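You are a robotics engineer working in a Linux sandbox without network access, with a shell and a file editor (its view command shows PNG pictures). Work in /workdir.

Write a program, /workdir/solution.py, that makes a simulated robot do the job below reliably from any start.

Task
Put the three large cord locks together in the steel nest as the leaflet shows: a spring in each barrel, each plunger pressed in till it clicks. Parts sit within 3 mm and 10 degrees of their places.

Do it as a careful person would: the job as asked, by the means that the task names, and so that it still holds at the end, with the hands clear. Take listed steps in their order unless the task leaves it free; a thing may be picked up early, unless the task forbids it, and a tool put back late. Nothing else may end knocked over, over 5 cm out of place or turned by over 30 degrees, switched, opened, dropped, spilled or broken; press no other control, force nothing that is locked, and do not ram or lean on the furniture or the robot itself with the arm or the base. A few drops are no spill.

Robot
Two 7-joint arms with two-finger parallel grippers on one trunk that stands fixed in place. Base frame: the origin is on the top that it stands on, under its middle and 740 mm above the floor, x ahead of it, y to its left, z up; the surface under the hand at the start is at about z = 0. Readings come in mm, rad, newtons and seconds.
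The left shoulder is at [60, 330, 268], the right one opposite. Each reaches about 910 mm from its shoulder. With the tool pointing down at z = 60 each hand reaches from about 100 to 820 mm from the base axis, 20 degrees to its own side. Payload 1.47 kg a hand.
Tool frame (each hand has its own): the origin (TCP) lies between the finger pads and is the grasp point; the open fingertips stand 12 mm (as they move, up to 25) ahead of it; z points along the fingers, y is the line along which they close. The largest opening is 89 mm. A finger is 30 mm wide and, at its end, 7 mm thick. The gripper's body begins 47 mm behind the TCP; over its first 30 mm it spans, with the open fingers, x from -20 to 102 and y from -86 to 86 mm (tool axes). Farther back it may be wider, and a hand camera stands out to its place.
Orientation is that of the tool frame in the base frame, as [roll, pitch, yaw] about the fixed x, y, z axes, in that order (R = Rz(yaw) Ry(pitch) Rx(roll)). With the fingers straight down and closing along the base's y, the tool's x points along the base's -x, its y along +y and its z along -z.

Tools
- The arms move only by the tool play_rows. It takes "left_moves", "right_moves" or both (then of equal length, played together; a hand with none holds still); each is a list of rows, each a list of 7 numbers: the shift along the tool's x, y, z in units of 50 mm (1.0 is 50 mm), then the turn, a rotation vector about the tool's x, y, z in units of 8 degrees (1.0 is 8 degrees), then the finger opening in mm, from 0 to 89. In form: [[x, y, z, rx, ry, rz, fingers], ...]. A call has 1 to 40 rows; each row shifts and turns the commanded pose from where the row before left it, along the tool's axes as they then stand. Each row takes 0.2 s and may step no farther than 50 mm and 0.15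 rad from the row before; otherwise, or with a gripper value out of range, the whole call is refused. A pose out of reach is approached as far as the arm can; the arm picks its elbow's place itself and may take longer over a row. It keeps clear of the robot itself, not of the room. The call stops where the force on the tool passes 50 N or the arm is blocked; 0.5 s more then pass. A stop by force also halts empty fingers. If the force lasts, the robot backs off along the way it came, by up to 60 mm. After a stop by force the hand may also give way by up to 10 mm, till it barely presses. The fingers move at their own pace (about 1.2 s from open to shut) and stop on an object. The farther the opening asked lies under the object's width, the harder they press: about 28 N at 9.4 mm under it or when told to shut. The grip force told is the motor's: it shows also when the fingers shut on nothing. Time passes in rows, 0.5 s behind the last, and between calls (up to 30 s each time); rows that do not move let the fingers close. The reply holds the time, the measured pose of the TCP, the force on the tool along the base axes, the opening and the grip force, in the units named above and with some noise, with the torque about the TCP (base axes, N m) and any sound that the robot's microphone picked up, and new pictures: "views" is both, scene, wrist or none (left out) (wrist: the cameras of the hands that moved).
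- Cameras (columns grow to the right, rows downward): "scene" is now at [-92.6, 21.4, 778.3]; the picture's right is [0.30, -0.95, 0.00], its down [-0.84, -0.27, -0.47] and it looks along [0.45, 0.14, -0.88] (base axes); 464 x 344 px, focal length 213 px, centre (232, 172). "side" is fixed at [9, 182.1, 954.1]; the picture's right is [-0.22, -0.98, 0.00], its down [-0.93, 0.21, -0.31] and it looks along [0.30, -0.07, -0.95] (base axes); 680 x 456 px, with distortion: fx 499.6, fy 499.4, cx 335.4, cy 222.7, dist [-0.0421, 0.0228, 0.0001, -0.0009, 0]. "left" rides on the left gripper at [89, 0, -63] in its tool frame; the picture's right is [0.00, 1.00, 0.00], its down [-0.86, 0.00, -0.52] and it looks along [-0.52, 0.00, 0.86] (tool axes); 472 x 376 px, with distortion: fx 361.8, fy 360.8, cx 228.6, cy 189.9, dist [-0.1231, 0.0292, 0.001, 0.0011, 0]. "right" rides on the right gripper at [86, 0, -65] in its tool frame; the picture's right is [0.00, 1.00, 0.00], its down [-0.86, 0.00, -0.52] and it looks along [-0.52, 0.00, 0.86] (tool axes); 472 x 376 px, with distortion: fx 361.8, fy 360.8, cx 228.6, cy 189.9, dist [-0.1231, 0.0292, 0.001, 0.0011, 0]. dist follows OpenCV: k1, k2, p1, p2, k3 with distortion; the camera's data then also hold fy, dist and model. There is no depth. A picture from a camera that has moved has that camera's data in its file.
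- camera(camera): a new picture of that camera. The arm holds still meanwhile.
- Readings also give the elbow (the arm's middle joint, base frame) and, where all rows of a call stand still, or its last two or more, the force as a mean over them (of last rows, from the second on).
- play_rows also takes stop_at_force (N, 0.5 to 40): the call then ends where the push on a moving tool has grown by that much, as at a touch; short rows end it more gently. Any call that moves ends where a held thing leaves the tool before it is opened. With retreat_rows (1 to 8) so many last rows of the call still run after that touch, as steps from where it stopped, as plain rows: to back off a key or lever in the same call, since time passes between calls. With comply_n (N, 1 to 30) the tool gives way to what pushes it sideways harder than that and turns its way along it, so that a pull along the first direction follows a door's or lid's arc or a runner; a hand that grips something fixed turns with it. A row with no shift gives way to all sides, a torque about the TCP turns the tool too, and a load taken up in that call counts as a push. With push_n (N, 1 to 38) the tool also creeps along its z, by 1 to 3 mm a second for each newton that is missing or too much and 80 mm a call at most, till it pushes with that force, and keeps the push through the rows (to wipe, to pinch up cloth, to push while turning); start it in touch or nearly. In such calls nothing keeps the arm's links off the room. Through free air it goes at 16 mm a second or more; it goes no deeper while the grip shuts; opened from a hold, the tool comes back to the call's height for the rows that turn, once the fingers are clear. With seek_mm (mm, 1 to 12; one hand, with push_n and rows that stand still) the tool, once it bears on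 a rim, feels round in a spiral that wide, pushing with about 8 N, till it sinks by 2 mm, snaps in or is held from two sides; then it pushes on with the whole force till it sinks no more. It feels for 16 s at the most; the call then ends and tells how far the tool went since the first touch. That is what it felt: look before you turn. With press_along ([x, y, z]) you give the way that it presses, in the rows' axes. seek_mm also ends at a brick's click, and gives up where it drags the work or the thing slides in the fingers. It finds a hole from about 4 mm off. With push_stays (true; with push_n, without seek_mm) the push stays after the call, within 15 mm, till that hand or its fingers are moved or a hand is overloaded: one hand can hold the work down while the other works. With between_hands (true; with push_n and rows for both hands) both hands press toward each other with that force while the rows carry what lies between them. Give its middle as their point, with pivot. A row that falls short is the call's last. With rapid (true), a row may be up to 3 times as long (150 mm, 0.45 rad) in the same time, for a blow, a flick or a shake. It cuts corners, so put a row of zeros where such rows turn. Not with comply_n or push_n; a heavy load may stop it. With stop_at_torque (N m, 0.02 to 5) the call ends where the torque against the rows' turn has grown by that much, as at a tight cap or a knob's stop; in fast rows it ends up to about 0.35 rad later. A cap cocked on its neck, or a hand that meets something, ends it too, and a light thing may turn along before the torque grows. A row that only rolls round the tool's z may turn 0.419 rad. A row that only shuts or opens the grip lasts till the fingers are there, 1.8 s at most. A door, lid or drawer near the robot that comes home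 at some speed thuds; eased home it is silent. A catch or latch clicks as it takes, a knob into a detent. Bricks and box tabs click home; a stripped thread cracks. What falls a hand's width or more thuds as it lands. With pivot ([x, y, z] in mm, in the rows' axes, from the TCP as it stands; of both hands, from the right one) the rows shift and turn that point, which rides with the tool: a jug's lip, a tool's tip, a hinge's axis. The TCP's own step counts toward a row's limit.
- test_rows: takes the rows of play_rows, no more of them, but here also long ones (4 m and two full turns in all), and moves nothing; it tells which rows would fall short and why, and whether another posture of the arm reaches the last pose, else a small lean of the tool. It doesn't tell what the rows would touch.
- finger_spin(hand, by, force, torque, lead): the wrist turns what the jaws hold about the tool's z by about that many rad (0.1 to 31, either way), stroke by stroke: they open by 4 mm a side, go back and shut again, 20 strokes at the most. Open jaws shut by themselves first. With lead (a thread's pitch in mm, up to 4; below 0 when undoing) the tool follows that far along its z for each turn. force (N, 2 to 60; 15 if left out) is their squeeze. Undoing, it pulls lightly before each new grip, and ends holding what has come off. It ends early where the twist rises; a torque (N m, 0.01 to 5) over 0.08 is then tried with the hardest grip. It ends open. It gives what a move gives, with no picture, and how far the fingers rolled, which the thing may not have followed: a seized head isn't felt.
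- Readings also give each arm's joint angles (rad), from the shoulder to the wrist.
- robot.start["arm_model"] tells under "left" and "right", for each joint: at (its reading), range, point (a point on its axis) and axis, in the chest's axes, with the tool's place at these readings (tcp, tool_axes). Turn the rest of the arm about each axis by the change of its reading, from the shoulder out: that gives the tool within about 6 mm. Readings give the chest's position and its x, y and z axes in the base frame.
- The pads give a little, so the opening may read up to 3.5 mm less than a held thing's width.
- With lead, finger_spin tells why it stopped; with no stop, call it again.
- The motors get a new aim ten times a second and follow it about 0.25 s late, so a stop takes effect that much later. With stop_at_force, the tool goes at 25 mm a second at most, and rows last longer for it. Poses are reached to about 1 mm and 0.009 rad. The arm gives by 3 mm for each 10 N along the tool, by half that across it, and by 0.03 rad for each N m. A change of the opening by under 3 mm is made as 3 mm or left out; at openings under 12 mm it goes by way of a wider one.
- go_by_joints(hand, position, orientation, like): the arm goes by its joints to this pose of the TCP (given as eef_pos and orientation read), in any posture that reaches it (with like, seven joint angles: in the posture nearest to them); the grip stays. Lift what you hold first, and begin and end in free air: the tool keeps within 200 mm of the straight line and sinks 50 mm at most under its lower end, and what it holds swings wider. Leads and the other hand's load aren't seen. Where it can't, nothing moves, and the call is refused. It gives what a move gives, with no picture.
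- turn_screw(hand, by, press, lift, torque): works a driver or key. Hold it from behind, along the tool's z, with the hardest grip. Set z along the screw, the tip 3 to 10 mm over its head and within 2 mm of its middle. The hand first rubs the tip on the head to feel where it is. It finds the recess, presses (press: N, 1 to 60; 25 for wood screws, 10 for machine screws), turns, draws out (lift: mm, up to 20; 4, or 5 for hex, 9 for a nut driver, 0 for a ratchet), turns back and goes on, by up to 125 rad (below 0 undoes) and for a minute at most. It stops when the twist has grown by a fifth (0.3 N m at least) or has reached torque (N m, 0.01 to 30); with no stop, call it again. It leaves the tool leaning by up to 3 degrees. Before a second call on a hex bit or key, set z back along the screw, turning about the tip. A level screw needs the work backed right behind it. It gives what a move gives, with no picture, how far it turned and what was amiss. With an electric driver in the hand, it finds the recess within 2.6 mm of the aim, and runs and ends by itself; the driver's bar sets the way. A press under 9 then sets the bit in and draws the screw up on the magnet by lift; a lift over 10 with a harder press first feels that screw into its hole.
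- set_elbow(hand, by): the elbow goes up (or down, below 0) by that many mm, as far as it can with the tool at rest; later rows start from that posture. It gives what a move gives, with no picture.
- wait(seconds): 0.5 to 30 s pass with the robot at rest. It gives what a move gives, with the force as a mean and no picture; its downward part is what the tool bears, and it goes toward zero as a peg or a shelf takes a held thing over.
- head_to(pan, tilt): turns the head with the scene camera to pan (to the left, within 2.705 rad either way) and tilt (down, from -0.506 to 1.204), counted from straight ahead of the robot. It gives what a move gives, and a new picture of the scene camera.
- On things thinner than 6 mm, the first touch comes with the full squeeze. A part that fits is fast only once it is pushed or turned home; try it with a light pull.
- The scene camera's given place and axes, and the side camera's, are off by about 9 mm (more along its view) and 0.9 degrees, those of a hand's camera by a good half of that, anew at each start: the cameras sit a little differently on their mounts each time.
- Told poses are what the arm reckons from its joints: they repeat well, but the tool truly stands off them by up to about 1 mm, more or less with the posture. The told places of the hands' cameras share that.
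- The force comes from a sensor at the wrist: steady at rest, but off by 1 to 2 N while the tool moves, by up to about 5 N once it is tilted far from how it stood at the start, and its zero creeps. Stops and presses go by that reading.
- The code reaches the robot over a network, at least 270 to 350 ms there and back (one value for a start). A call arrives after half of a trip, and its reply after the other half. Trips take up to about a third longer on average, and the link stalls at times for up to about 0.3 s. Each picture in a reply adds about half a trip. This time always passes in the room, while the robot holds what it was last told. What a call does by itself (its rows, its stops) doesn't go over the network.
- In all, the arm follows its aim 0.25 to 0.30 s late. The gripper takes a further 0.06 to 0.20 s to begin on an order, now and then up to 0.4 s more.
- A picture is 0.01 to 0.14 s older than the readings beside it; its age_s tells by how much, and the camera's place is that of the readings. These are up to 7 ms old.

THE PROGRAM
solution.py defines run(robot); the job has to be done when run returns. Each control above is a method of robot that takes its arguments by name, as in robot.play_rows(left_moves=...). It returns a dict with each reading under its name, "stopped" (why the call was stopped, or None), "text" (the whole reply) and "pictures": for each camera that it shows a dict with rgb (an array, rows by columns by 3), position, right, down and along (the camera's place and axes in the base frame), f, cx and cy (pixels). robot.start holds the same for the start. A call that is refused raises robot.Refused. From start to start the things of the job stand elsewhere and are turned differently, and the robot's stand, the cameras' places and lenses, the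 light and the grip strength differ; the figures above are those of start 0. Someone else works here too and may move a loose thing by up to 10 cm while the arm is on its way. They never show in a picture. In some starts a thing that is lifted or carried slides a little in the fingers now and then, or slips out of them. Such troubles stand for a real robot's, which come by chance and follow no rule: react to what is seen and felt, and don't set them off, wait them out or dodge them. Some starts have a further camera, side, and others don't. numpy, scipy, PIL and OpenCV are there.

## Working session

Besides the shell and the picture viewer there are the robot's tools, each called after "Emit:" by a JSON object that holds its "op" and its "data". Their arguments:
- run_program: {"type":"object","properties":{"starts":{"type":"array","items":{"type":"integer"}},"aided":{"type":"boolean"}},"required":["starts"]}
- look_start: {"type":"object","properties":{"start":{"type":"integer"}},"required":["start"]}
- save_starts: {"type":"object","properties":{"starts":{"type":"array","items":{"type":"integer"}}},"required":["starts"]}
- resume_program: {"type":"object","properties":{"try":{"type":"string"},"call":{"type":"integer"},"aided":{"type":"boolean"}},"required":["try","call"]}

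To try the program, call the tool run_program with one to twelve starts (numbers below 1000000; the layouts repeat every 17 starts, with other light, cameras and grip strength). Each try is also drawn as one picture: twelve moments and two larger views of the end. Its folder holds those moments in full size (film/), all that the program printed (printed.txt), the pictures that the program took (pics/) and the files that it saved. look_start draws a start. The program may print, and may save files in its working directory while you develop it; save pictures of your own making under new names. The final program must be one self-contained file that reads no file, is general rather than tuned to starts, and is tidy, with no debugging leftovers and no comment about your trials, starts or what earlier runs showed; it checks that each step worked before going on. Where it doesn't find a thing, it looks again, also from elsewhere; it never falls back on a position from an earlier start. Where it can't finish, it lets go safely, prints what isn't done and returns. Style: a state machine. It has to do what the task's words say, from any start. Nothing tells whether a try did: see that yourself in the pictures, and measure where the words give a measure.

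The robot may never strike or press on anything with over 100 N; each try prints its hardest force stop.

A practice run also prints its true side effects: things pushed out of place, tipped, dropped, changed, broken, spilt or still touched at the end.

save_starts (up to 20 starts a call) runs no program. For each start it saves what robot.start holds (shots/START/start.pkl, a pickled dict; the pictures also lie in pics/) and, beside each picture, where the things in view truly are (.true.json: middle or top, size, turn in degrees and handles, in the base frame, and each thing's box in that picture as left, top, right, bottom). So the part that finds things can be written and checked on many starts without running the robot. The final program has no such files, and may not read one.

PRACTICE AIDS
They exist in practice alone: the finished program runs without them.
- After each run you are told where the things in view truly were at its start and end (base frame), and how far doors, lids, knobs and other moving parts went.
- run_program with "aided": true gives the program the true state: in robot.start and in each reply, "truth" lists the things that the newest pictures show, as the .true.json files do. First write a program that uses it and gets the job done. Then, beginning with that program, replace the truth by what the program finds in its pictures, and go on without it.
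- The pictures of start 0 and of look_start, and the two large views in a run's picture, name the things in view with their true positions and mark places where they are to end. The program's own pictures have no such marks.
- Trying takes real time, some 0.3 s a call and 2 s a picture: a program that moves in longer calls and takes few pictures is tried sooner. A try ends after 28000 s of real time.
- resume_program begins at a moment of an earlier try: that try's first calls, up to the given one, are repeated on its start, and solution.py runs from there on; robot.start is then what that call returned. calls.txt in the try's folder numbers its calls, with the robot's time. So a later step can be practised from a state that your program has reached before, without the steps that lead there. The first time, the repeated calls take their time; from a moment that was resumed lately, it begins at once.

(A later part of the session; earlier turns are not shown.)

```bash
cd /workdir && cat src/60_hand.py src/65_measure.py
```

```text
# ---------------------------------------------------------------- moving a hand

LINK_MARGIN, PALM_MARGIN, TRAVEL_MARGIN = 14.0, 4.0, 10.0
TRAVEL_FLOOR = Box(np.eye(4), centred(4000), centred(4000), (-500, 38), 0)
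BALL = 1.1 * unit(np.array([p for p in itertools.product((-1, 0, 1), repeat=3) if any(p)], float))


def tool_spheres(opening, load=None):
    """Spheres round the gripper, and round the part that it holds, in the tool frame."""
    spheres = [PALM_SPHERES + [0, 0, 0, PALM_MARGIN], finger_spheres(round(opening, 1))]
    if load:
        along = np.outer([0.2, 0.5, 0.8], UP) * load.shape.height
        spheres.append(np.c_[apply(load.in_tool, along), np.full(3, load.shape.length / 2 + 1)])
    return np.vstack(spheres)


def raised(pose, height):
    return shift(z=height) @ pose


@dataclass
class Load:
    shape: Shape
    in_tool: np.ndarray
    width: float


class Hand:
    """One arm with its gripper and camera. `readings` is shared by both hands and always holds the newest."""

    def __init__(self, robot, side, readings):
        self.robot, self.side, self.readings = robot, side, readings
        self.arm = Arm(robot.start, side)
        self.aim, self.grip, self.load = self.pose, FULL_OPENING, None
        self.mount = inv(self.pose) @ View(robot.start["pictures"][side]).told
        self.correction, self.calibrated = np.eye(4), False
        self.other = self.rest_posture = None
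        self.idle_force, self.clicks = np.zeros(3), 0
        self.balked = np.zeros((0, 7))    # postures at or before which the arm was stopped
        self.foot = Box(shift(*self.arm.shoulder[:2]), centred(110), centred(110), (0, 230), 15)

    @property
    def pose(self):
        turn = Rotation.from_euler("xyz", self.readings[self.side + "_orientation"]).as_matrix()
        return frame(turn, self.readings[self.side + "_eef_pos"])

    @property
    def q(self):
        return np.array(self.readings[self.side + "_joint angles"])

    @property
    def opening(self):
        return float(np.clip(self.readings[self.side + "_gripper_width"], 0, FULL_OPENING))

    @property
    def force(self):
        return np.array(self.readings[self.side + "_force"])

    @property
    def spheres(self):
        return tool_spheres(self.opening, self.load)

    def body(self, q):
        """Spheres round the whole arm in a posture, in the base frame."""
        fingers = [(0, y * (self.opening / 2 + 12), z, 30) for y in (-1, 1) for z in (0, -45)]
        return np.column_stack(self.arm.spheres(q, np.vstack([PALM_SPHERES, fingers])))

    # ---- commands

    def call(self, control, **arguments):
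        try:
            reply = getattr(self.robot, control)(**arguments)
        except self.robot.Refused as refusal:
            raise Setback(f"{control} was refused: {refusal}") from refusal
        self.readings.update(reply)
        self.clicks += any(word in str(reply.get("heard")) for word in ("snap", "click"))
        return reply

    def glide(self, goal, step=35.0, **options):
        """Move the tool along a straight line, `step` mm a row; gives the reply."""
        start = self.aim
        distance, angle = gap_between(start, goal)
        count = max(1, math.ceil(max(distance / step, angle / 0.12)))
        poses = [between(start, goal, k / count) for k in range(count + 1)]
        moves = [inv(a) @ b for a, b in zip(poses, poses[1:])]
        rows = [np.r_[move[:3, 3] / 50, to_rotvec(move[:3, :3]) / rad(8), self.grip].tolist() for move in moves]
        for first in range(0, count, 40):
            reply = self.call("play_rows", **{self.side + "_moves": rows[first:first + 40]}, **options)
            self.aim = poses[min(first + 40, count)]
            if reply["stopped"]:
                share = (self.pose - start)[:3, 3] @ (goal - start)[:3, 3] / max(distance, 1e-3) ** 2
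                self.aim = between(start, goal, np.clip(share, 0, 1))
                if gap_between(self.pose, self.aim)[0] > 3:
                    self.aim = self.pose
                break
        return reply

    def move(self, goal, step=35.0):
        """A glide through free air, which has to arrive."""
        reply = self.glide(goal, step)
        self.check_arrival(goal, reply["stopped"])

    def feel(self, goal, force, step):
        """Glide until the tool meets something; tells whether it did."""
        stopped = self.glide(goal, step, stop_at_force=force)["stopped"]
        if not stopped and self.load:
            self.check_load()
        return bool(stopped)

    def lean(self, depth, spot):
        """Bear down by so much more, steering against the arm's sideways give; gives the reply."""
        aside = 0.5 * (spot - self.pose[:2, 3]) + 0.12 * (self.force - self.idle_force)[:2]
        return self.glide(shift(*np.clip(aside, -1, 1), -depth) @ self.aim)

    def check_arrival(self, goal, stopped):
        distance, angle = gap_between(self.pose, goal)
        if stopped or distance > 4 or angle > 0.05:
            self.aim = self.pose
            self.check_load()
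            raise Setback(f"the {self.side} hand did not arrive: {stopped or 'it fell short'}")

    def has_lost_load(self):
        return self.load is not None and self.opening < self.load.width - 4.5

    def check_load(self):
        if self.has_lost_load():
            raise Setback(f"the {self.load.shape.name} has slipped out")

    def set_fingers(self, opening):
        if opening != self.grip:
            self.grip = float(opening)
            self.glide(self.aim)

    def swing(self, q):
        """Go to a posture by the joints; tells whether the robot agreed to."""
        goal = self.arm.pose(q)
        try:
            reply = self.call("go_by_joints", hand=self.side, position=goal[:3, 3].tolist(), like=q.tolist(),
                              orientation=Rotation.from_matrix(goal[:3, :3]).as_euler("xyz").tolist())
        except Setback:
            return False
        if reply["stopped"] and not self.has_lost_load():
            self.balked = np.vstack([self.balked, self.q, q])
        self.aim = goal
        self.check_arrival(goal, reply["stopped"])
        return True

    def look(self):
        view = View(self.call("camera", camera=self.side)["pictures"][self.side], self)
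        arms = np.vstack([self.other.body(self.other.q), self.body(self.q)[:13]])
        view.robot_solids = [s[:3] + s[3] * BALL for s in arms] + [box.corners for box in TRUNK]
        view.robot_solids += [apply(shift(*hand.arm.shoulder[:2]), solid) for hand in (self, self.other) for solid in ARM_FOOT]
        if self.load:
            view.load_solids = self.load.shape.at(view.tool @ self.load.in_tool)
        return view

    # ---- planning

    def obstacles(self, boxes, other_posture=None):
        other = self.other.body(self.other.q if other_posture is None else other_posture)
        return Obstacles([*boxes, self.other.foot], other + [0, 0, 0, 15])

    def room_to_balked(self, q):
        """A made-up gap that keeps plans away from the postures where the arm has met something."""
        return 100 * (np.abs(q[..., None, :] - self.balked).max(-1).min(-1, initial=9) - 0.2)

    def link_room(self, q, obstacles):
        """The room that postures leave round the arm's links, and between the gripper and its own arm."""
        centres, radii = self.arm.spheres(q, np.vstack([PALM_SPHERES, (0, 0, -10, 45)]))
        links = len(LINK_SPHERES)
        room = obstacles.room(centres[..., 2:links, :], radii[2:links] + LINK_MARGIN)
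        to_self = norm(centres[..., links:, None, :] - centres[..., None, :15, :]) - radii[links:, None] - radii[:15]
        to_foot = Obstacles([self.foot]).room(centres[..., 13:, :], radii[13:])
        return np.min([room, to_foot, to_self.min((-1, -2)) - 8, self.room_to_balked(q)], 0)

    def posture_for(self, poses, obstacles):
        """The best posture at the first pose from which the arm can glide through the others, and its cost."""
        q, swivel = self.arm.postures(poses[0])
        cost = self.arm.awkwardness(q, swivel) + 0.15 * np.abs(q - self.q).max(1, initial=0)
        order = np.argsort(cost)[:120]
        q, cost = q[order], cost[order]
        room = self.link_room(q, obstacles) if len(q) else cost
        cost = np.where(room > 0, cost + 0.02 * np.maximum(25 - room, 0), np.inf)
        for _ in range(3):
            if not np.isfinite(cost).any():
                break
            best = cost.argmin()
            if self.can_glide(q[best], poses[1:], obstacles):
                return q[best], cost[best]
            cost[np.abs(q - q[best]).max(1) < 0.25] = np.inf
        return None, np.inf

    def can_glide(self, q, poses, obstacles):
        for pose in poses:
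            path = self.arm.follow(q, pose)
            if path is None or abs(path[-1, 6]) > 2.85 or path[:, 5].min() < 0.1 or self.link_room(path, obstacles).min() < 0:
                return False
            q = path[-1]
        return True

    def can_swing(self, a, b, obstacles, for_tool):
        """Whether the straight line between two postures is free; ends that lie near things may be left and met."""
        span = np.abs(b - a).max()
        share = np.linspace(0, 1, 3 + int(span / 0.04))
        path = a + share[:, None] * (b - a)
        centres, radii = self.arm.spheres(path, self.spheres)
        links = len(LINK_SPHERES)
        for room, margin in ((for_tool.room(centres[:, links:], radii[links:]), TRAVEL_MARGIN),
                             (self.link_room(path, obstacles), 0)):
            ease = np.minimum(room[0] + 25 * span * share, room[-1] + 25 * span * (1 - share))
            if (room < np.minimum(margin, ease - 2)).any():
                return False
        return True

    def swing_in_parts(self, goal, depth=0):
        """Swing along the straight line in joints, in pieces so short that the tool's way bends little.

        A piece that the robot refuses is halved as well, and glided once it is short.
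        """
        start = self.q
        places = self.arm.links(start + np.linspace(0, 1, 11)[:, None] * (goal - start))[1][:, 6]
        bend = norm(places - np.linspace(places[0], places[-1], 11)).max()
        sag = min(places[0, 2], places[-1, 2]) - places[:, 2].min()
        if bend < 110 and sag < 25 and self.swing(goal):
            return
        if depth < 5 and np.abs(goal - start).max() > 0.4:
            self.swing_in_parts((start + goal) / 2, depth + 1)
            self.swing_in_parts(goal, depth + 1)
        else:
            self.move(self.arm.pose(goal))

    def travel(self, goal, boxes):
        """Go to a posture, by way of others where the direct way is not free."""
        start = self.q
        if np.abs(goal - start).max() < 0.02:
            return
        obstacles, for_tool = self.obstacles(boxes), self.obstacles([*boxes, TRAVEL_FLOOR])
        chance, middle = np.random.default_rng(0), (start + goal) / 2
        back = np.eye(7)[1] * -self.arm.sign[1]
        routes = [[], *([middle + lift * back] for lift in (0.12, 0.25, 0.45)),
                  *([start + lift * back, goal + lift * back] for lift in (0.15, 0.3, 0.5, 0.7))]
        for spread in np.linspace(0.1, 0.8, 150):
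            stray = chance.normal(0, spread, 7) * [1, 0.5, 0.6, 0.7, 0.6, 0.7, 0.5] + 0.5 * spread * back
            routes += [[middle + stray], [start + stray, goal + stray]]
        for route in routes:
            if route:
                centres, radii = self.arm.spheres(np.array(route), self.spheres)
                room = np.minimum(for_tool.room(centres[:, len(LINK_SPHERES):], radii[len(LINK_SPHERES):]) - TRAVEL_MARGIN,
                                  self.link_room(np.array(route), obstacles))
                if room.min() < 0 or self.arm.room_to_limits(np.array(route)).min() < 0.15:
                    continue
            stops = [start, *route, goal]
            if all(self.can_swing(a, b, obstacles, for_tool) for a, b in zip(stops, stops[1:])):
                for stop in stops[1:]:
                    self.swing_in_parts(stop)
                return
        raise Setback(f"no free way for the {self.side} arm")

    def viewing_pose(self, point, distance, yaw, tilt):
        """The tool's pose with the camera aimed at a point, `tilt` away from straight down."""
        axis = self.mount[:3, 2]
        turn = tool_turn(yaw, math.atan2(-axis[0], axis[2]) - tilt)
        return frame(turn, point - turn @ (self.mount[:3, 3] + distance * axis))


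def tool_room(pose, spheres, obstacles):
    return obstacles.room(apply(pose, spheres[:, :3]), spheres[:, 3])


# ---------------------------------------------------------------- close measurements

def calibrate(hand, views, nest):
    """Find how the camera truly sits, from the outlines of the fingers and of the nest; gives the nest's pose."""
    sights = []
    for k, view in enumerate(views):
        own = 10 + 4 * k

        def fingers(x, view=view, own=own):
            return [apply(inv(hand.mount @ twist(x)), solid) for solid in finger_solids(view.opening + x[own])]

        def roots(x, view=view):
            return [apply(inv(hand.mount @ twist(x)), corners((-25, 25), (-90, 90), (-50, tip_reach(view.opening) - 34)))]

        def top(x, view=view, own=own):
            pose = shift(*x[own + 1:own + 4]) @ nest @ planar(*x[6:10])
            return [apply(inv(view.told @ twist(x)) @ pose, NEST_RIM)]

        sights += [Sight(view, CUE_DARK, fingers, roots), Sight(view, CUE_STEEL, top, fingers)]
    spread = np.r_[(4,) * 3, (0.01,) * 3, 8, 8, 0.03, 1, (0.3, 0.4, 0.4, 0.4) * len(views)]
    x = fit(sights, np.zeros(len(spread)), spread, (24, 18, 12, 8, 5, 3, 2, 1.5))
    if min(sight.match for sight in sights) < 0.5:
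        raise Setback(f"the {hand.side} camera could not be aligned")
    hand.correction, hand.calibrated = twist(x), True
    return nest @ planar(*x[6:10])


def measure_nest(view, bench):
    """Refresh the nest's pose from a close picture: each posture of an arm sees it a little differently."""
    to_camera = inv(view.pose) @ bench.nest
    hidden = [apply(inv(view.pose), s) for s in bench.covers(view)]
    sight = Sight(view, CUE_STEEL, lambda x: [apply(to_camera @ planar(*x), NEST_RIM)], lambda x: hidden)
    x = fit([sight], np.zeros(4), (0.7, 0.7, 0.004, 0.4), (6, 4, 2, 1.5))
    if sight.hits > 50 and sight.match > 0.5:
        bench.nest = bench.nest @ planar(*x)


def measure_load(view, load, behind):
    """How the held part sits in the fingers, where it may have slid or swung, and how much of its outline was found."""
    pinch = shift(z=tip_reach(load.width) - FINGER_ROUNDING)
    down = unit(view.tool[2, :3] * [-1, 0, -1])

    def attempt(slide, swing):
        def in_tool(x):
            return pinch @ twist(x + np.r_[slide * down, 0, swing, 0]) @ inv(pinch) @ load.in_tool

        sights = part_sights(view, load.shape, lambda x: view.tool @ in_tool(x), 6, view.finger_solids(), behind)
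        x = fit(sights, np.zeros(6), (0.5, 0.1, 0.5, 0.01, 0.02, 0.08), (6, 4, 2, 1.5))
        return in_tool(x), sum(sight.hits for sight in sights) / max(sum(sight.marks for sight in sights), 20)

    in_tool, match = attempt(0, 0)
    if match < 0.65:
        rivals = itertools.starmap(attempt, itertools.product((-2, 0, 2, 4, 6), (-0.3, -0.15, 0, 0.15, 0.3)))
        rival = max(rivals, key=lambda result: result[1])
        if rival[1] > max(match + 0.25, 0.65):
            return rival
    return in_tool, match


def measure_seat(view, bench, pocket, shape):
    """How far above its place a part in the nest shows, and the share of its outline that was found."""
    pose = bench.nest @ bench.stacks[pocket][shape]
    rim = (NEST_TOP if shape is BARREL else MOUTH) - POCKET_FLOOR
    sunk = apply(bench.pocket(pocket), prism((21, 16, 0), (21, 16, rim)))
    others = [solid for solid in bench.dark_solids() if norm((solid.mean(0) - pose[:3, 3])[:2]) > 5]
    sights = part_sights(view, shape, lambda x: pose @ twist(x), 6, view.finger_solids(), [sunk, *others])
    x = fit(sights, np.zeros(6), (0.3, 0.3, 3, 0.004, 0.004, 0.03), (8, 5, 3, 2, 1.5))
    return x[2], sum(sight.hits for sight in sights) / max(sum(sight.marks for sight in sights), 15)


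RING_SEEN = 0.04


def find_ring(view, bench, pocket, floor=POCKET_FLOOR):
    """How clearly the top coil of a spring shows in a pocket, and where it is from the pocket's middle."""
    top = bench.pocket(pocket, floor + SPRING.height - 0.8)
    points = grid(top, 13, 0.25, 0)
    x, y, _ = np.moveaxis(apply(inv(top), points), 2, 0)
    radius, heading = np.hypot(x, y), np.arctan2(y, x)

    def ringness(image, most):
        plan, ridges = view.sample(image, points), []
        for middle in np.radians(np.arange(0, 360, 45)):
            sector = np.abs(wrap(heading - middle)) < rad(22.5)
            inside, coil, outside = (cv2.filter2D(plan, -1, band / band.sum())
                                     for band in (sector & (np.abs(radius - r) < 0.4) for r in (1.8, 3.4, 5.0)))
            ridges.append(coil - (inside + outside) / 2)
        return np.mean(np.clip(ridges, -most, most), 0) * (np.abs(x / 7.5) ** 2.5 + np.abs(y / 4.7) ** 2.5 < 1)

    tint, light = ringness(view.tint, 0.1), ringness(np.log(view.rgb[..., 1] + 12), 1.0)
    best = np.unravel_index(np.where(tint > 0.7 * tint.max(), light, -1).argmax(), tint.shape)
    return tint.max(), np.array([x[best], y[best], 0])
```

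```bash
cd /workdir && cat src/70_plan.py src/75_tip.py
```

```text
# ---------------------------------------------------------------- planning a part's way

HOVER_OVER_TABLE, HOVER_OVER_NEST = 52.0, 72.0
FINGER_CORNER, FINGER_ROUNDING = 12.0, 3.85    # where the fingertip's corners are, and their radius
OPEN_TO_LEAVE = 5.0

# Ways to vary a pinch: the tool's pitch in degrees, how far the part is from the fingertip's middle, and the cost.
LEVEL_PINCHES = ((0, 0, 0), (0, 4, 0.15), (0, 8, 0.4), (0, 9.5, 0.6), (0, 11, 0.9), (0, 12.5, 1.5))
CORNER_PINCHES = ((20, 12, 0.9), (32, 12, 1.3), (45, 12, 2.0))
LEANING_PINCHES = ((15, 6, 0.5), (32, 9, 1.2), (30, 14, 2.5))


@dataclass
class Grasp:
    pose: np.ndarray
    width: float
    cost: float
    opening: float = 0.0
    entry: np.ndarray = None    # where the fingers come down, if need be a little beside the pose


@dataclass
class Target:
    """Where to let a part go: the poses to try, lowest first. On the table it is also known as a resting part."""
    poses: list
    cost: float = 0.0
    resting: Part = None

    def suits(self, load):
        """Whether the fingers would point down far enough, and close along a level line."""
        _, closing, pointing = (self.poses[0] @ inv(load.in_tool))[2, :3]
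        return abs(closing) < 0.1 and pointing < -math.cos(rad(68 if self.resting else 57))


@dataclass
class Plan:
    hand: Hand
    part: Part
    grasp: Grasp
    target: Target
    cost: float


def pinch_pose(point, yaw, pitch, across, width):
    """The tool's pose with `point` just behind the fingertips, `across` from their middle."""
    turn = tool_turn(yaw, pitch)
    return frame(turn, point - turn @ [across, 0, tip_reach(width) - FINGER_ROUNDING])


def pinches(point, yaw, width, cost, styles):
    """Grasps at a point, with the camera on either side and the fingers shifted or leaning either way."""
    for turn, (pitch, across, more) in itertools.product((0, np.pi), styles):
        for sign in (1, -1) if across else (1,):
            yield Grasp(pinch_pose(point, yaw + turn, sign * rad(pitch), -sign * across, width), width, cost + more)


def standing_grasps(part):
    shape, heading = part.shape, yaw_of(part.spot)
    point = apply(part.spot, UP * (shape.height - shape.bite + FINGER_ROUNDING))
    length, width, _ = np.ptp(shape.solids[0 if part.rest == "inverted" else -1], axis=0)
    ways = [(yaw, width, 0) for yaw in range(0, 180, 15)] if shape is SPRING else [(0, width, 0), (90, length, 2)]
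    for yaw, size, cost in ways:
        yield from pinches(point, heading + rad(yaw), size, cost, LEVEL_PINCHES + CORNER_PINCHES + LEANING_PINCHES)


def lying_grasps(part):
    shape, heading = part.shape, yaw_of(part.spot)
    foot_width, width = (np.ptp(shape.solids[k], axis=0)[int(part.rest == "edge")] for k in (0, -1))

    def at(station):
        return np.r_[apply(part.pose, UP * station)[:2], part.spot[2, 3] + FINGER_ROUNDING + 0.8]

    # With a corner of the fingers at its top and the tool leaning far over, a part can be stood up in one go.
    for end in (0, 1) if shape is SPRING else (0,):
        point = at(shape.station if end else shape.height - shape.station)
        for turn, pitch, cost in ((0, 55, 0), (0, 63, 0.3), (0, 47, 0.3), (0, 40, 0.8), (1, -30, 2)):
            across = -math.copysign(FINGER_CORNER, pitch)
            yield Grasp(pinch_pose(point, heading + (turn + end) * np.pi, rad(pitch), across, width), width, cost)
    styles = LEVEL_PINCHES + CORNER_PINCHES
    yield from pinches(at(shape.height * (0.86 if shape is PLUNGER else 0.5)), heading, width, 0, styles)
    yield from pinches(at(shape.height / 2), heading + np.pi / 2, shape.height, 1.2, styles)
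    for grasp in pinches(at(5), heading, foot_width, 1.0, LEVEL_PINCHES):
        if apply(inv(part.pose), grasp.pose[:3, 3])[2] < 0:
            yield grasp


def roomy_grasps(part, boxes, racks):
    """The grasps that keep the open fingers off what stands round a part; tight ones cost more.

    Hard by a wall the fingers come down beside their place and slide in, which may ease a rack back a hair.
    """
    boxes = [box for box in boxes if box.corners[:, 2].max() > part.spot[2, 3] + 1]
    walls, firm = Obstacles(boxes), Obstacles([box.with_margin(-2) if box in racks else box for box in boxes])
    for grasp in lying_grasps(part) if part.lying else standing_grasps(part):
        options, sideways = [], unit(np.cross(grasp.pose[:3, 1], UP))
        for play, aside, cost in ((9.0, 0, 0.0), (5.5, 0, 0.5), (9.0, 4, 1.8), (9.0, -4, 1.8)):
            spheres, entry = tool_spheres(grasp.width + play), shift(*aside * sideways) @ grasp.pose
            room = tool_room(entry, spheres, walls)
            if room >= 0 and (not aside or tool_room(grasp.pose, spheres, firm) >= 0):
                cost += grasp.cost + max(2.5 - room, 0)
                options.append(replace(grasp, cost=cost, opening=grasp.width + play, entry=entry))
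                if room > 2:
                    break
        if options:
            yield min(options, key=lambda option: option.cost)


def nest_targets(bench, part, pocket, grasp):
    """Where a part so grasped may be let go in a pocket."""
    if part.shape is not SPRING:
        levels = np.arange(3) * 3 + (POCKET_FLOOR if part.shape is BARREL else MOUTH - 14)
        return [Target([bench.pocket(pocket, z) @ planar(0, 0, yaw) for z in levels]) for yaw in (0, np.pi)]
    # A spring is the same all round and from both ends; the fingers best close across the bore's narrow way.
    in_tool = inv(grasp.pose) @ part.pose
    stand = np.eye(4) if in_tool[2, 2] < 0 else frame(rot_x(np.pi), UP * SPRING.height)
    closing = inv(in_tool @ inv(stand))[:2, 1]
    across = np.pi / 2 - math.atan2(closing[1], closing[0])
    return [Target([bench.pocket(pocket, MOUTH - depth) @ planar(0, 0, across + yaw) @ stand for depth in (6, 4.5, 3)],
                   2.0 * math.sin(yaw) ** 2) for yaw in np.radians(np.arange(0, 360, 30))]


def hover(pose, level):
    """The tool's pose straight above, with the fingertips at a level."""
    lowest = apply(pose, corners((-16, 16), [0], [tip_reach(15)]))[:, 2].min()
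    return raised(pose, max(level - lowest, 15))


def carrying_hover(pose, load, level):
    lowest = apply(pose @ load.in_tool, np.vstack(load.shape.solids))[:, 2].min()
    return hover(raised(pose, max(level - lowest - 15, 0)), level)


def hover_over(part, grasp):
    return hover(grasp.entry, part.spot[2, 3] + HOVER_OVER_TABLE)


def no_bias(hand, grasp):
    return 0.0


class Planner:
    """Finds hands, grasps and places that are within reach and clear of everything."""

    def __init__(self, bench, hands):
        self.bench, self.hands = bench, hands
        self.chance, self.doubt = np.random.default_rng(1), 0.0

    def whim(self):
        """A chance cost, which grows with the setbacks so that a failed choice is not made over and over."""
        return self.doubt * self.chance.random()

    @staticmethod
    def descent(hand, pose, above, opening, obstacles, load=None):
        """The posture to hover in, and its cost, if the tool can come straight down from there to a pose."""
        fingers = tool_spheres(opening)
        if pose[2, 2] > -0.25 or any(tool_room(raised(pose, lift), fingers, obstacles) < 0 for lift in (0, 7, 15, 28)):
            return None, np.inf
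        if tool_room(above, tool_spheres(opening, load), obstacles) < 3:
            return None, np.inf
        return hand.posture_for([above, pose], obstacles)

    def landing(self, hand, load, target, obstacles):
        """The lowest of a target's poses that the hand can bring its load to, the posture above it and the cost."""
        fingers = np.vstack([finger_spheres(load.width), tool_spheres(load.width + OPEN_TO_LEAVE)])
        for rank, release in enumerate(target.poses):
            pose = release @ inv(load.in_tool)
            if target.resting:
                pose = raised(pose, max(0.5 - tool_room(pose, fingers, Obstacles([TABLE])), 0))
            if tool_room(pose, fingers, obstacles) >= 0:
                above = carrying_hover(pose, load, HOVER_OVER_TABLE if target.resting else HOVER_OVER_NEST)
                q, cost = self.descent(hand, pose, above, load.width + OPEN_TO_LEAVE, obstacles, load)
                drop, tilt = (pose @ load.in_tool)[2, 3] - release[2, 3], math.acos(np.clip(-pose[2, 2], -1, 1))
                cost += 0.5 * drop if target.resting else 9 * max(tilt - rad(40), 0)
                return release, q, cost + target.cost + 0.4 * rank
        return None, None, np.inf

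    def best(self, part, targets, hands, lifted, bias=no_bias):
        """The cheapest plan that takes a part to one of `targets(grasp)`, or None."""
        boxes, best = self.bench.boxes(without=lifted), None
        worlds = {hand: hand.obstacles(boxes, hand.other.rest_posture) for hand in hands}
        options = [(grasp.cost + bias(hand, grasp) + self.whim(), hand, grasp)
                   for grasp in roomy_grasps(part, boxes, self.bench.racks) for hand in hands]
        for base, hand, grasp in sorted(options, key=lambda option: option[0]):
            if best and base + 0.6 > best.cost:
                break
            load, obstacles = Load(part.shape, inv(grasp.pose) @ part.pose, grasp.width), worlds[hand]
            suitable = [target for target in targets(grasp) if target.suits(load)]
            if not suitable:
                continue
            base += self.descent(hand, grasp.entry, hover_over(part, grasp), grasp.opening, obstacles)[1]
            for target in sorted(suitable, key=lambda target: target.cost):
                if base + target.cost + 0.3 < (best.cost if best else np.inf):
                    cost = base + self.landing(hand, load, target, obstacles)[2]
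                    if cost < (best.cost if best else np.inf):
                        best = Plan(hand, part, grasp, target, cost)
        return best

    def direct(self, part, pocket, hands, lifted, bias=no_bias):
        return self.best(part, lambda grasp: nest_targets(self.bench, part, pocket, grasp), hands, lifted, bias)

    def free_spots(self, lifted):
        """Places on the table with room all round, the handiest first."""
        obstacles = Obstacles([box for box in self.bench.boxes(without=lifted) if box is not TABLE])
        spots = grid(self.bench.nest, 300, 30, 10).reshape(-1, 3)
        spots = spots[self.bench.on_table(spots, 120)]
        gaps = obstacles.room(spots[:, None], np.zeros(1))
        cost = norm(spots - self.bench.nest[:3, 3]) - 2.5 * np.minimum(gaps, 70) + 2 * np.maximum(260 - norm(spots), 0)
        chosen = []
        for spot in spots[np.argsort(cost)][gaps[np.argsort(cost)] > 35]:
            if all(norm(spot - other) > 70 for other in chosen):
                chosen.append(spot)
        return chosen[:6]

    def table_targets(self, shape, spot):
        rests = {BARREL: ["upright", "flat", "edge"], SPRING: ["upright", "flat"], PLUNGER: ["flat", "edge"]}[shape]
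        for rest, yaw in itertools.product(rests, np.radians(np.arange(0, 360, 45))):
            resting = Part(shape, rest, planar(*spot[:2], yaw_of(self.bench.nest) + yaw))
            yield Target([resting.pose], 0.0, resting)

    def staged(self, part, pocket, bias):
        """A plan that sets a part down on the table so that it can go from there into the nest, or None."""
        if not self.best(part, lambda grasp: [Target([raised(part.pose, 60)], 0, part)], self.hands, part):
            return None
        for spot in self.free_spots(part):
            targets = []
            for target in self.table_targets(part.shape, spot):
                onward = self.direct(target.resting, pocket, self.hands, part)
                if onward:
                    targets.append(replace(target, cost=onward.cost))
            plan = self.best(part, lambda grasp: targets, self.hands, part, bias)
            if plan:
                return plan
        return None

    def put_aside(self, hand):
        """A target on the table for what a hand holds, or None."""
        obstacles = hand.obstacles(self.bench.boxes(), hand.other.rest_posture)
        for spot in self.free_spots(None):
            options = [(self.landing(hand, hand.load, target, obstacles)[2], target)
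                       for target in self.table_targets(hand.load.shape, spot) if target.suits(hand.load)]
            cost, target = min(options, key=lambda option: option[0], default=(np.inf, None))
            if np.isfinite(cost):
                return target
        return None

    def plan(self, parts, pocket, bias):
        """A plan for one of the parts: straight into the nest if that is handy, or else by way of the table."""
        best = None
        for part in parts:
            plan = self.direct(part, pocket, self.hands, part, bias)
            best = plan if plan and not (best and best.cost < plan.cost) else best
            if best and best.cost < 2.5 + self.doubt:
                break
        if best and best.cost < 4.5 + self.doubt:
            return best
        for part in parts:
            staged = self.staged(part, pocket, bias)
            if staged and not (best and best.cost < staged.cost + 2):
                return staged
        return best


# ---------------------------------------------------------------- tipping a spring out of a pocket

POCKET_END, POCKET_BEVEL = 10.45, 3.0    # from a pocket's middle to its end wall; the bevel round its mouth
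FINGER_DEPTH = 9.2                       # how deep a fingertip's corner goes into the middle of a pocket
WALL_FRICTION = rad(22)
AHEAD = np.array([1.0, 0.0, 0.0])


def corner_pose(place, yaw, opening):
    """The tool's pose, leaning by half a right angle, with the lowest inner corner of one fingertip at a place.

    The place's x points to the other finger.
    """
    turn = tool_turn(yaw, np.pi / 4)
    side = np.sign(turn[:, 1] @ place[:3, 0])
    return frame(turn, place[:3, 3] - turn @ [-15, -side * opening / 2, tip_reach(opening)])


def tipping_path(depth):
    """The way of a fingertip that drags a standing spring up a pocket's end wall, over the bevel and onto the nest.

    Gives its place from the middle of the pocket's mouth, the way that it pushes and the spring's tilt in degrees.
    The push always runs through the point where the spring bears on the nest, so that the spring does not twist away.
    """
    lever, rise = SPRING.width / math.cos(WALL_FRICTION), SPRING.width * math.tan(WALL_FRICTION)
    rim = POCKET_END + POCKET_BEVEL
    bearings = np.array([(POCKET_END, rise - depth, 0), (POCKET_END, -POCKET_BEVEL, 0), (POCKET_END, -POCKET_BEVEL, 45),
                         (rim, 0, 45), (rim, 0, 90), (rim + 11.5, 0, 90)])
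    run = np.r_[0, np.cumsum(norm(np.diff(bearings, axis=0) * [1, 1, rad(lever)]))]
    for at in np.linspace(0, run[-1], round(run[-1] / 1.3)):
        x, z, tilt = (np.interp(at, run, column) for column in bearings.T)
        way = rot_y(rad(tilt) - WALL_FRICTION) @ AHEAD
        yield np.array([x, 0, z]) - lever * way, way, tilt


class Fingertip:
    """The lowest corner of one finger, steered by place and by force in the frame of a pocket's mouth."""

    def __init__(self, hand, mouth, yaw, opening):
        self.hand, self.mouth, self.yaw, self.opening = hand, mouth, yaw, opening
        self.give = mouth[:3, :3].T @ hand.arm.give(hand.q, mouth[:3, 3]) @ mouth[:3, :3]
        self.trim = np.zeros(3)

    def pose_at(self, *place):
        return corner_pose(self.mouth @ shift(*place), self.yaw, self.opening)

    def place_of(self, pose):
        return (inv(self.mouth) @ pose @ inv(self.pose_at()) @ self.mouth)[:3, 3]

    @property
    def force(self):
        return (self.hand.force - self.hand.idle_force) @ self.mouth[:3, :3]

    def set_trim(self):
        """Note how far the arm stands off its aim, apart from giving way to the force."""
        self.trim = self.place_of(self.hand.aim) - self.place_of(self.hand.pose) + self.give @ self.force

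    def push(self, place, way, strength):
        """Go to a place while pushing one way with a given force; gives the force reached."""
        self.hand.glide(self.pose_at(*place + strength * self.give @ way + self.trim), 1)
        miss, pressed = place - self.place_of(self.hand.pose), -self.force @ way
        self.trim += 0.5 * (miss - miss @ way * way) + 0.4 * (strength - pressed) * self.give @ way
        return pressed
```

```bash
cd /workdir && sed -n 1,300p src/80_job.py
```

```text
# ---------------------------------------------------------------- the job

PATIENCE = 16          # setbacks and detours allowed between two finished steps
MOST_STATES = 600
MOST_PRESS = 43.0      # N
MOST_PRESSES = 3       # on one plunger


class Job:
    """The state machine: each state is a method that returns the next one, or None when there is no more to do."""

    def __init__(self, robot):
        self.robot, readings = robot, dict(robot.start)
        self.hands = left, right = [Hand(robot, side, readings) for side in SIDES]
        left.other, right.other = right, left
        self.bench = self.planner = self.plan = self.release = self.pocket = None
        self.fingertip = self.offset = None      # the finger that works in a pocket; where the spring stands in it
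        self.active, self.surveyed = right, False
        self.wanted, self.lost = BARREL, None    # the kind of part needed next; where one went missing
        self.presses, self.clicked, self.clicks_before = [0, 0, 0], set(), 0
        self.troubles = self.refusals = 0
        self.looked = []

    def run(self):
        state = self.locate
        for _ in range(MOST_STATES):
            state = self.enter(state)
            if not state or self.troubles > PATIENCE:
                break
        for state in (self.put_away, self.let_down, self.withdraw):
            self.enter(state)
        self.report()

    def enter(self, state):
        try:
            return state()
        except (Setback, ValueError, cv2.error) as trouble:
            print(f"Setback in {state.__name__}: {trouble}")
            self.count_trouble()
            return self.recover

    # ---- helpers

    def count_trouble(self):
        self.troubles += 1
        if self.planner:
            self.planner.doubt = 0.6 * (self.troubles - 1)

    def step_done(self):
        self.troubles = self.planner.doubt = 0
        self.looked = []

    def count_clicks(self):
        return sum(hand.clicks for hand in self.hands)

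    def park(self, hand):
        if hand.room_to_balked(hand.rest_posture) < 0:
            hand.rest_posture = self.choose_rest_posture(hand)
        if np.abs(hand.q - hand.rest_posture).max() > 0.15:
            hand.travel(hand.rest_posture, self.bench.boxes())

    def bring(self, hand, q):
        """Take a hand to a posture, with the other one out of the way."""
        if q is None:
            raise Setback(f"the {hand.side} hand cannot reach its place")
        self.park(hand.other)
        self.active = hand
        hand.travel(q, self.bench.boxes())

    def look_at(self, point, distance, tilts, hands=None, yaw_cost=lambda yaw: 0.0, opening=None):
        """Take a picture of a point with whichever hand and heading suit best, at the first tilt that is in reach."""
        worlds = {hand: hand.obstacles(self.bench.boxes(), hand.other.rest_posture) for hand in hands or self.hands}
        for tilt in np.radians(tilts):
            options = []
            for hand, yaw in itertools.product(worlds, np.radians(np.arange(0, 360, 30))):
                pose = hand.viewing_pose(point, distance, yaw_of(self.bench.nest) + yaw, tilt)
                if tool_room(pose, tool_spheres(max(hand.opening, opening or 0), hand.load), worlds[hand]) > TRAVEL_MARGIN:
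                    q, cost = hand.posture_for([pose], worlds[hand])
                    options.append((cost + yaw_cost(yaw) + 0.7 * (hand is not self.active) + self.planner.whim(), hand, q))
            cost, hand, q = min(options, key=lambda option: option[0], default=(np.inf, None, None))
            if np.isfinite(cost):
                self.bring(hand, q)
                if opening is not None:
                    hand.set_fingers(opening)
                return hand.look()
        raise Setback(f"no hand can look at ({point[0]:.0f}, {point[1]:.0f})")

    def hover_at(self, poses, height, opening):
        """Bring the handiest hand over whichever of the poses suits best; gives the hand and that pose."""
        options = []
        for hand, pose in itertools.product(self.hands, poses):
            obstacles = hand.obstacles(self.bench.boxes(), hand.other.rest_posture)
            spheres = tool_spheres(opening)
            if tool_room(pose, spheres[:len(PALM_SPHERES)], obstacles) > 5 and tool_room(raised(pose, height), spheres, obstacles) > 5:
                q, cost = hand.posture_for([raised(pose, height), raised(pose, -10)], obstacles)
                options.append((cost + 1.5 * (hand is not self.active) + self.planner.whim(), hand, pose, q))
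        cost, hand, pose, q = min(options, key=lambda option: option[0], default=(np.inf, None, None, None))
        if not np.isfinite(cost):
            raise Setback("no hand can reach over the nest")
        self.bring(hand, q)
        hand.set_fingers(opening)
        return hand, pose

    def choose_rest_posture(self, hand):
        """A posture away from the nest and on the arm's own side."""
        obstacles, options = Obstacles([*self.bench.boxes(), hand.other.foot]), []
        for radius, heading, height, turn in itertools.product(
                (240, 330), np.radians(np.arange(-100, 101, 20)), (350, 480), (-1.5, 1.5)):
            place = hand.arm.shoulder * [1, 1, 0] + [radius * math.cos(heading), radius * math.sin(heading), height]
            pose = frame(tool_turn(heading + turn), place)
            cost = (0.015 * max(560 - norm(place - self.bench.nest[:3, 3]), 0) + 0.5 * abs(heading)
                    + 0.01 * max(330 - place[1] * np.sign(hand.arm.shoulder[1]), 0))
            if tool_room(pose, tool_spheres(FULL_OPENING), obstacles) > 20:
                q, more = hand.posture_for([pose], obstacles)
                options.append((cost + more, q))
        cost, q = min(options, key=lambda option: option[0], default=(np.inf, None))
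        return q if np.isfinite(cost) else hand.q

    def head_view(self, picture):
        view = View(picture)
        view.robot_solids = [s[:3] + s[3] * BALL for hand in self.hands for s in hand.body(hand.q)]
        view.robot_solids += [box.corners for box in TRUNK[:2]]
        return view

    # ---- getting to know the bench

    def locate(self):
        """Find the nest and the table's edges roughly, from the head; on a second try from three headings."""
        if self.troubles:
            views = [self.head_view(self.active.call("head_to", pan=pan, tilt=1.0)["pictures"]["scene"])
                     for pan in (-0.6, 0.6, 0.0)]
        else:
            views = [self.head_view(self.robot.start["pictures"]["scene"])]
        found = [nest for score, nest in find_nest(views, shift(350), 600, 4) if score > 0.2]
        if not found:
            raise Setback("the head does not see the nest")
        nest = found[self.troubles // 2 % len(found)]
        self.bench = Bench(nest, table_extent(views, nest))
        self.planner = Planner(self.bench, self.hands)
        for hand in self.hands:
            if hand.pose[2, 3] < 340:
                hand.move(raised(hand.aim, 350 - hand.pose[2, 3]))
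        for hand in self.hands:
            hand.rest_posture = self.choose_rest_posture(hand)
        return self.survey

    def survey(self):
        """Look down on the bench with the hands' cameras, and align those cameras."""
        bench = self.bench
        views = [self.look_at(apply(bench.nest, (x, 15, 0)), 420, (0, 15), yaw_cost=lambda yaw: 4 * abs(math.cos(yaw)),
                              opening=FULL_OPENING) for x in (-240, 0, 240)]
        score, bench.nest = find_nest(views[1:2], bench.nest, 140, 1.5)[0]
        bench.leaflet = fit_leaflet(views, bench.nest)
        if score < 0.6 or bench.leaflet is None:
            raise Setback("the nest or the leaflet does not show")
        close = []
        for hand in (self.active, self.active.other):
            middle = bench.pocket(1, NEST_TOP)[:3, 3]
            first = self.look_at(middle, 220, (5, 15), [hand], lambda yaw: 2 * abs(math.cos(yaw)), FULL_OPENING)
            heading = yaw_of(first.tool) - yaw_of(bench.nest) + np.pi
            second = self.look_at(middle, 190, (31, 20), [hand], lambda yaw: 2 * abs(math.cos(yaw - heading)), 24)
            bench.nest = calibrate(hand, [first, second], bench.nest)
            close += [first, second]
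        bench.leaflet = fit_leaflet(views, bench.nest)
        for view in views + close:
            bench.scan(view)
        bench.crowded = {pocket for pocket in range(3) for view in close[::2] if find_ring(view, bench, pocket)[0] > RING_SEEN}
        self.surveyed = True
        self.step_done()
        return self.choose

    def places_to_look(self):
        """Points, with the distance to look from, where the wanted part may be; the likeliest come first."""
        bench = self.bench
        alike = [part for part in bench.loose if (part.shape is SPRING) == (self.wanted is SPRING)]
        yield from ((part.middle, 190) for part in alike if part.shape is self.wanted or part.seen_from > 300)
        yield from ((place, 190) for place in sorted(bench.puzzles, key=lambda p: norm(p - bench.nest[:3, 3]))[:6])
        for distance, across, along in ((400, (-150, 150, -450, 450), (-150, 60, -300)),
                                        (210, (-100, 100, -290, 290), (0, 130, -130))):
            spots = apply(bench.nest, corners(across, along, [0]))
            yield from ((spot, distance) for spot in spots[np.argsort(norm(spots - bench.nest[:3, 3]))])

    def search(self):
        """Look at one more place for the wanted part."""
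        for point, distance in self.places_to_look():
            if all(norm(point - other) > 0.2 * distance or before != distance for other, before in self.looked):
                self.looked.append((point, distance))
                try:
                    self.bench.scan(self.look_at(point, distance, (0, 20, 40), opening=FULL_OPENING))
                except Setback as trouble:
                    print(f"Passed over in search: {trouble}")
                return self.choose
        print(f"No {self.wanted.name} that can be taken was found.")
        return None

    # ---- choosing the next step

    def choose(self):
        """Clear the nest of what does not belong there; then pick the next part and its pocket, in the leaflet's order."""
        bench = self.bench

        def bias(hand, _):
            return 0.7 * (hand is not self.active)

        for part in bench.on_nest():
            self.plan = self.planner.staged(part, 1, bias)
            if self.plan:
                return self.approach
        if bench.crowded:
            return self.size_up_pocket
        for self.wanted, self.pocket in itertools.product(LEAFLET_ORDER, range(3)):
            if self.wanted not in bench.stacks[self.pocket]:
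                parts = sorted((part for part in bench.loose if part.shape is self.wanted),
                               key=lambda part: norm(part.middle - bench.nest[:3, 3]) + 100 * self.planner.whim())
                self.plan = self.planner.plan(parts, self.pocket, bias)
                return self.approach if self.plan else self.search
            if self.wanted is PLUNGER and self.pocket not in self.clicked and self.presses[self.pocket] < MOST_PRESSES:
                return self.press
        return None

    # ---- a spring that stands in a pocket cannot be pinched, so one finger tips it out

    def size_up_pocket(self):
        """See whether and where a spring stands in a pocket."""
        bench, pocket = self.bench, min(self.bench.crowded)
        mouth = bench.pocket(pocket, NEST_TOP)
        poses = [corner_pose(mouth @ shift(-24), yaw_of(mouth) + turn, 48) for turn in np.radians([90, -90])]
        hand, pose = self.hover_at(poses, 44 if bench.fitted() else 22, 48)
        view = hand.look()
        bench.scan(view)
        seen, offset = find_ring(view, bench, pocket)
        print("ring", hand.side, round(seen, 3), offset)  # DEBUG
        if seen < RING_SEEN:
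            bench.crowded.remove(pocket)
            if self.fingertip:
                self.fingertip, self.lost = None, None if bench.on_nest() else mouth[:3, 3]
                self.step_done()
            return self.look_round
        # The spring goes over the nearer end; the other finger hangs in the next pocket or past the nest's end.
        way = 1 if offset[0] > 0 else -1
        opening = POCKET_PITCH - 2.5 if 0 <= pocket + way < 3 else POCKET_PITCH + 6
        mouth = bench.pocket(pocket, NEST_TOP) @ planar(0, 0, np.pi * (way < 0))
        self.fingertip, self.offset = Fingertip(hand, mouth, yaw_of(pose) + np.pi, opening), way * offset
        others = Obstacles([box for box in bench.boxes() if not box.spans(mouth[:3, 3])])
        for place, _, _ in tipping_path(FINGER_DEPTH):
            if tool_room(self.fingertip.pose_at(*place), tool_spheres(opening), others) < 0:
                raise Setback(f"there is no room to tip the spring out of pocket {pocket + 1}")
        self.count_trouble()
        return self.reach_in

    def reach_in(self):
        """Lower the fingertip behind the spring and push that against the pocket's end wall."""
        tip, (along, across, _) = self.fingertip, self.offset
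        hand, entry, depth = tip.hand, min(along - 5, -0.5), FINGER_DEPTH - abs(across)
        hand.set_fingers(tip.opening)
        hand.move(tip.pose_at(entry, across, 4))
        hand.call("wait", seconds=0.5)
        hand.idle_force = hand.force
        hand.feel(tip.pose_at(entry, across, -min(depth, 1.5 * entry + 9.5)), 3, 1)
        hand.glide(tip.pose_at(-0.5, across, -depth), 1)
        tip.set_trim()
        for _ in range(4):
            if tip.push(np.array([POCKET_END - SPRING.width - 0.1 * across ** 2, across, -depth]), AHEAD, 3) > 2:
                break
        print("wall", tip.place_of(hand.pose), tip.force)  # DEBUG
        return self.tip_out if along > 4.5 and abs(across) < 1.1 else self.centre_spring

    def centre_spring(self):
        """Roll the spring along the end wall to its middle."""
        tip, across = self.fingertip, self.offset[1]
        depth = FINGER_DEPTH - abs(across)
        for side in np.linspace(across, -across, 2 + int(abs(across)))[1:]:
            tip.push(np.array([POCKET_END - SPRING.width, side, -depth]), AHEAD, 3)
        tip.hand.glide(tip.pose_at(0.5, -across, -depth), 1)
        tip.hand.move(hover(tip.hand.aim, NEST_TOP + 22), 5)
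        return self.size_up_pocket

    def tip_out(self):
        """Drag the spring up the wall and lay it on the nest, following it where it rolls aside."""
        tip, side = self.fingertip, self.offset[1]
        for count, (place, way, tilt) in enumerate(tipping_path(FINGER_DEPTH - abs(side))):
            pressed = tip.push(place + [0, side, 0], way, 4.0 if tilt < 90 else 3.3)
            print("flip", round(tilt), place, tip.place_of(tip.hand.pose) - place, tip.force)  # DEBUG
            if pressed < 0.7 and count > 2:
                break
            if tilt > 80:
                side -= np.clip(1.5 * tip.force[1] / max(pressed, 2.5), -0.5, 0.5)
        tip.hand.glide(raised(tip.hand.aim, 6), 0.8)
        tip.hand.move(hover(tip.hand.aim, NEST_TOP + 22), 5)
        return self.size_up_pocket

    # ---- moving the parts

    def approach(self):
        """Hover over the part and look at it from close by."""
        plan, bench = self.plan, self.bench
        hand, grasp = plan.hand, plan.grasp
        obstacles = hand.obstacles(bench.boxes(without=plan.part), hand.other.rest_posture)
        self.bring(hand, self.planner.descent(hand, grasp.entry, hover_over(plan.part, grasp), grasp.opening, obstacles)[0])
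        hand.set_fingers(grasp.opening)
```

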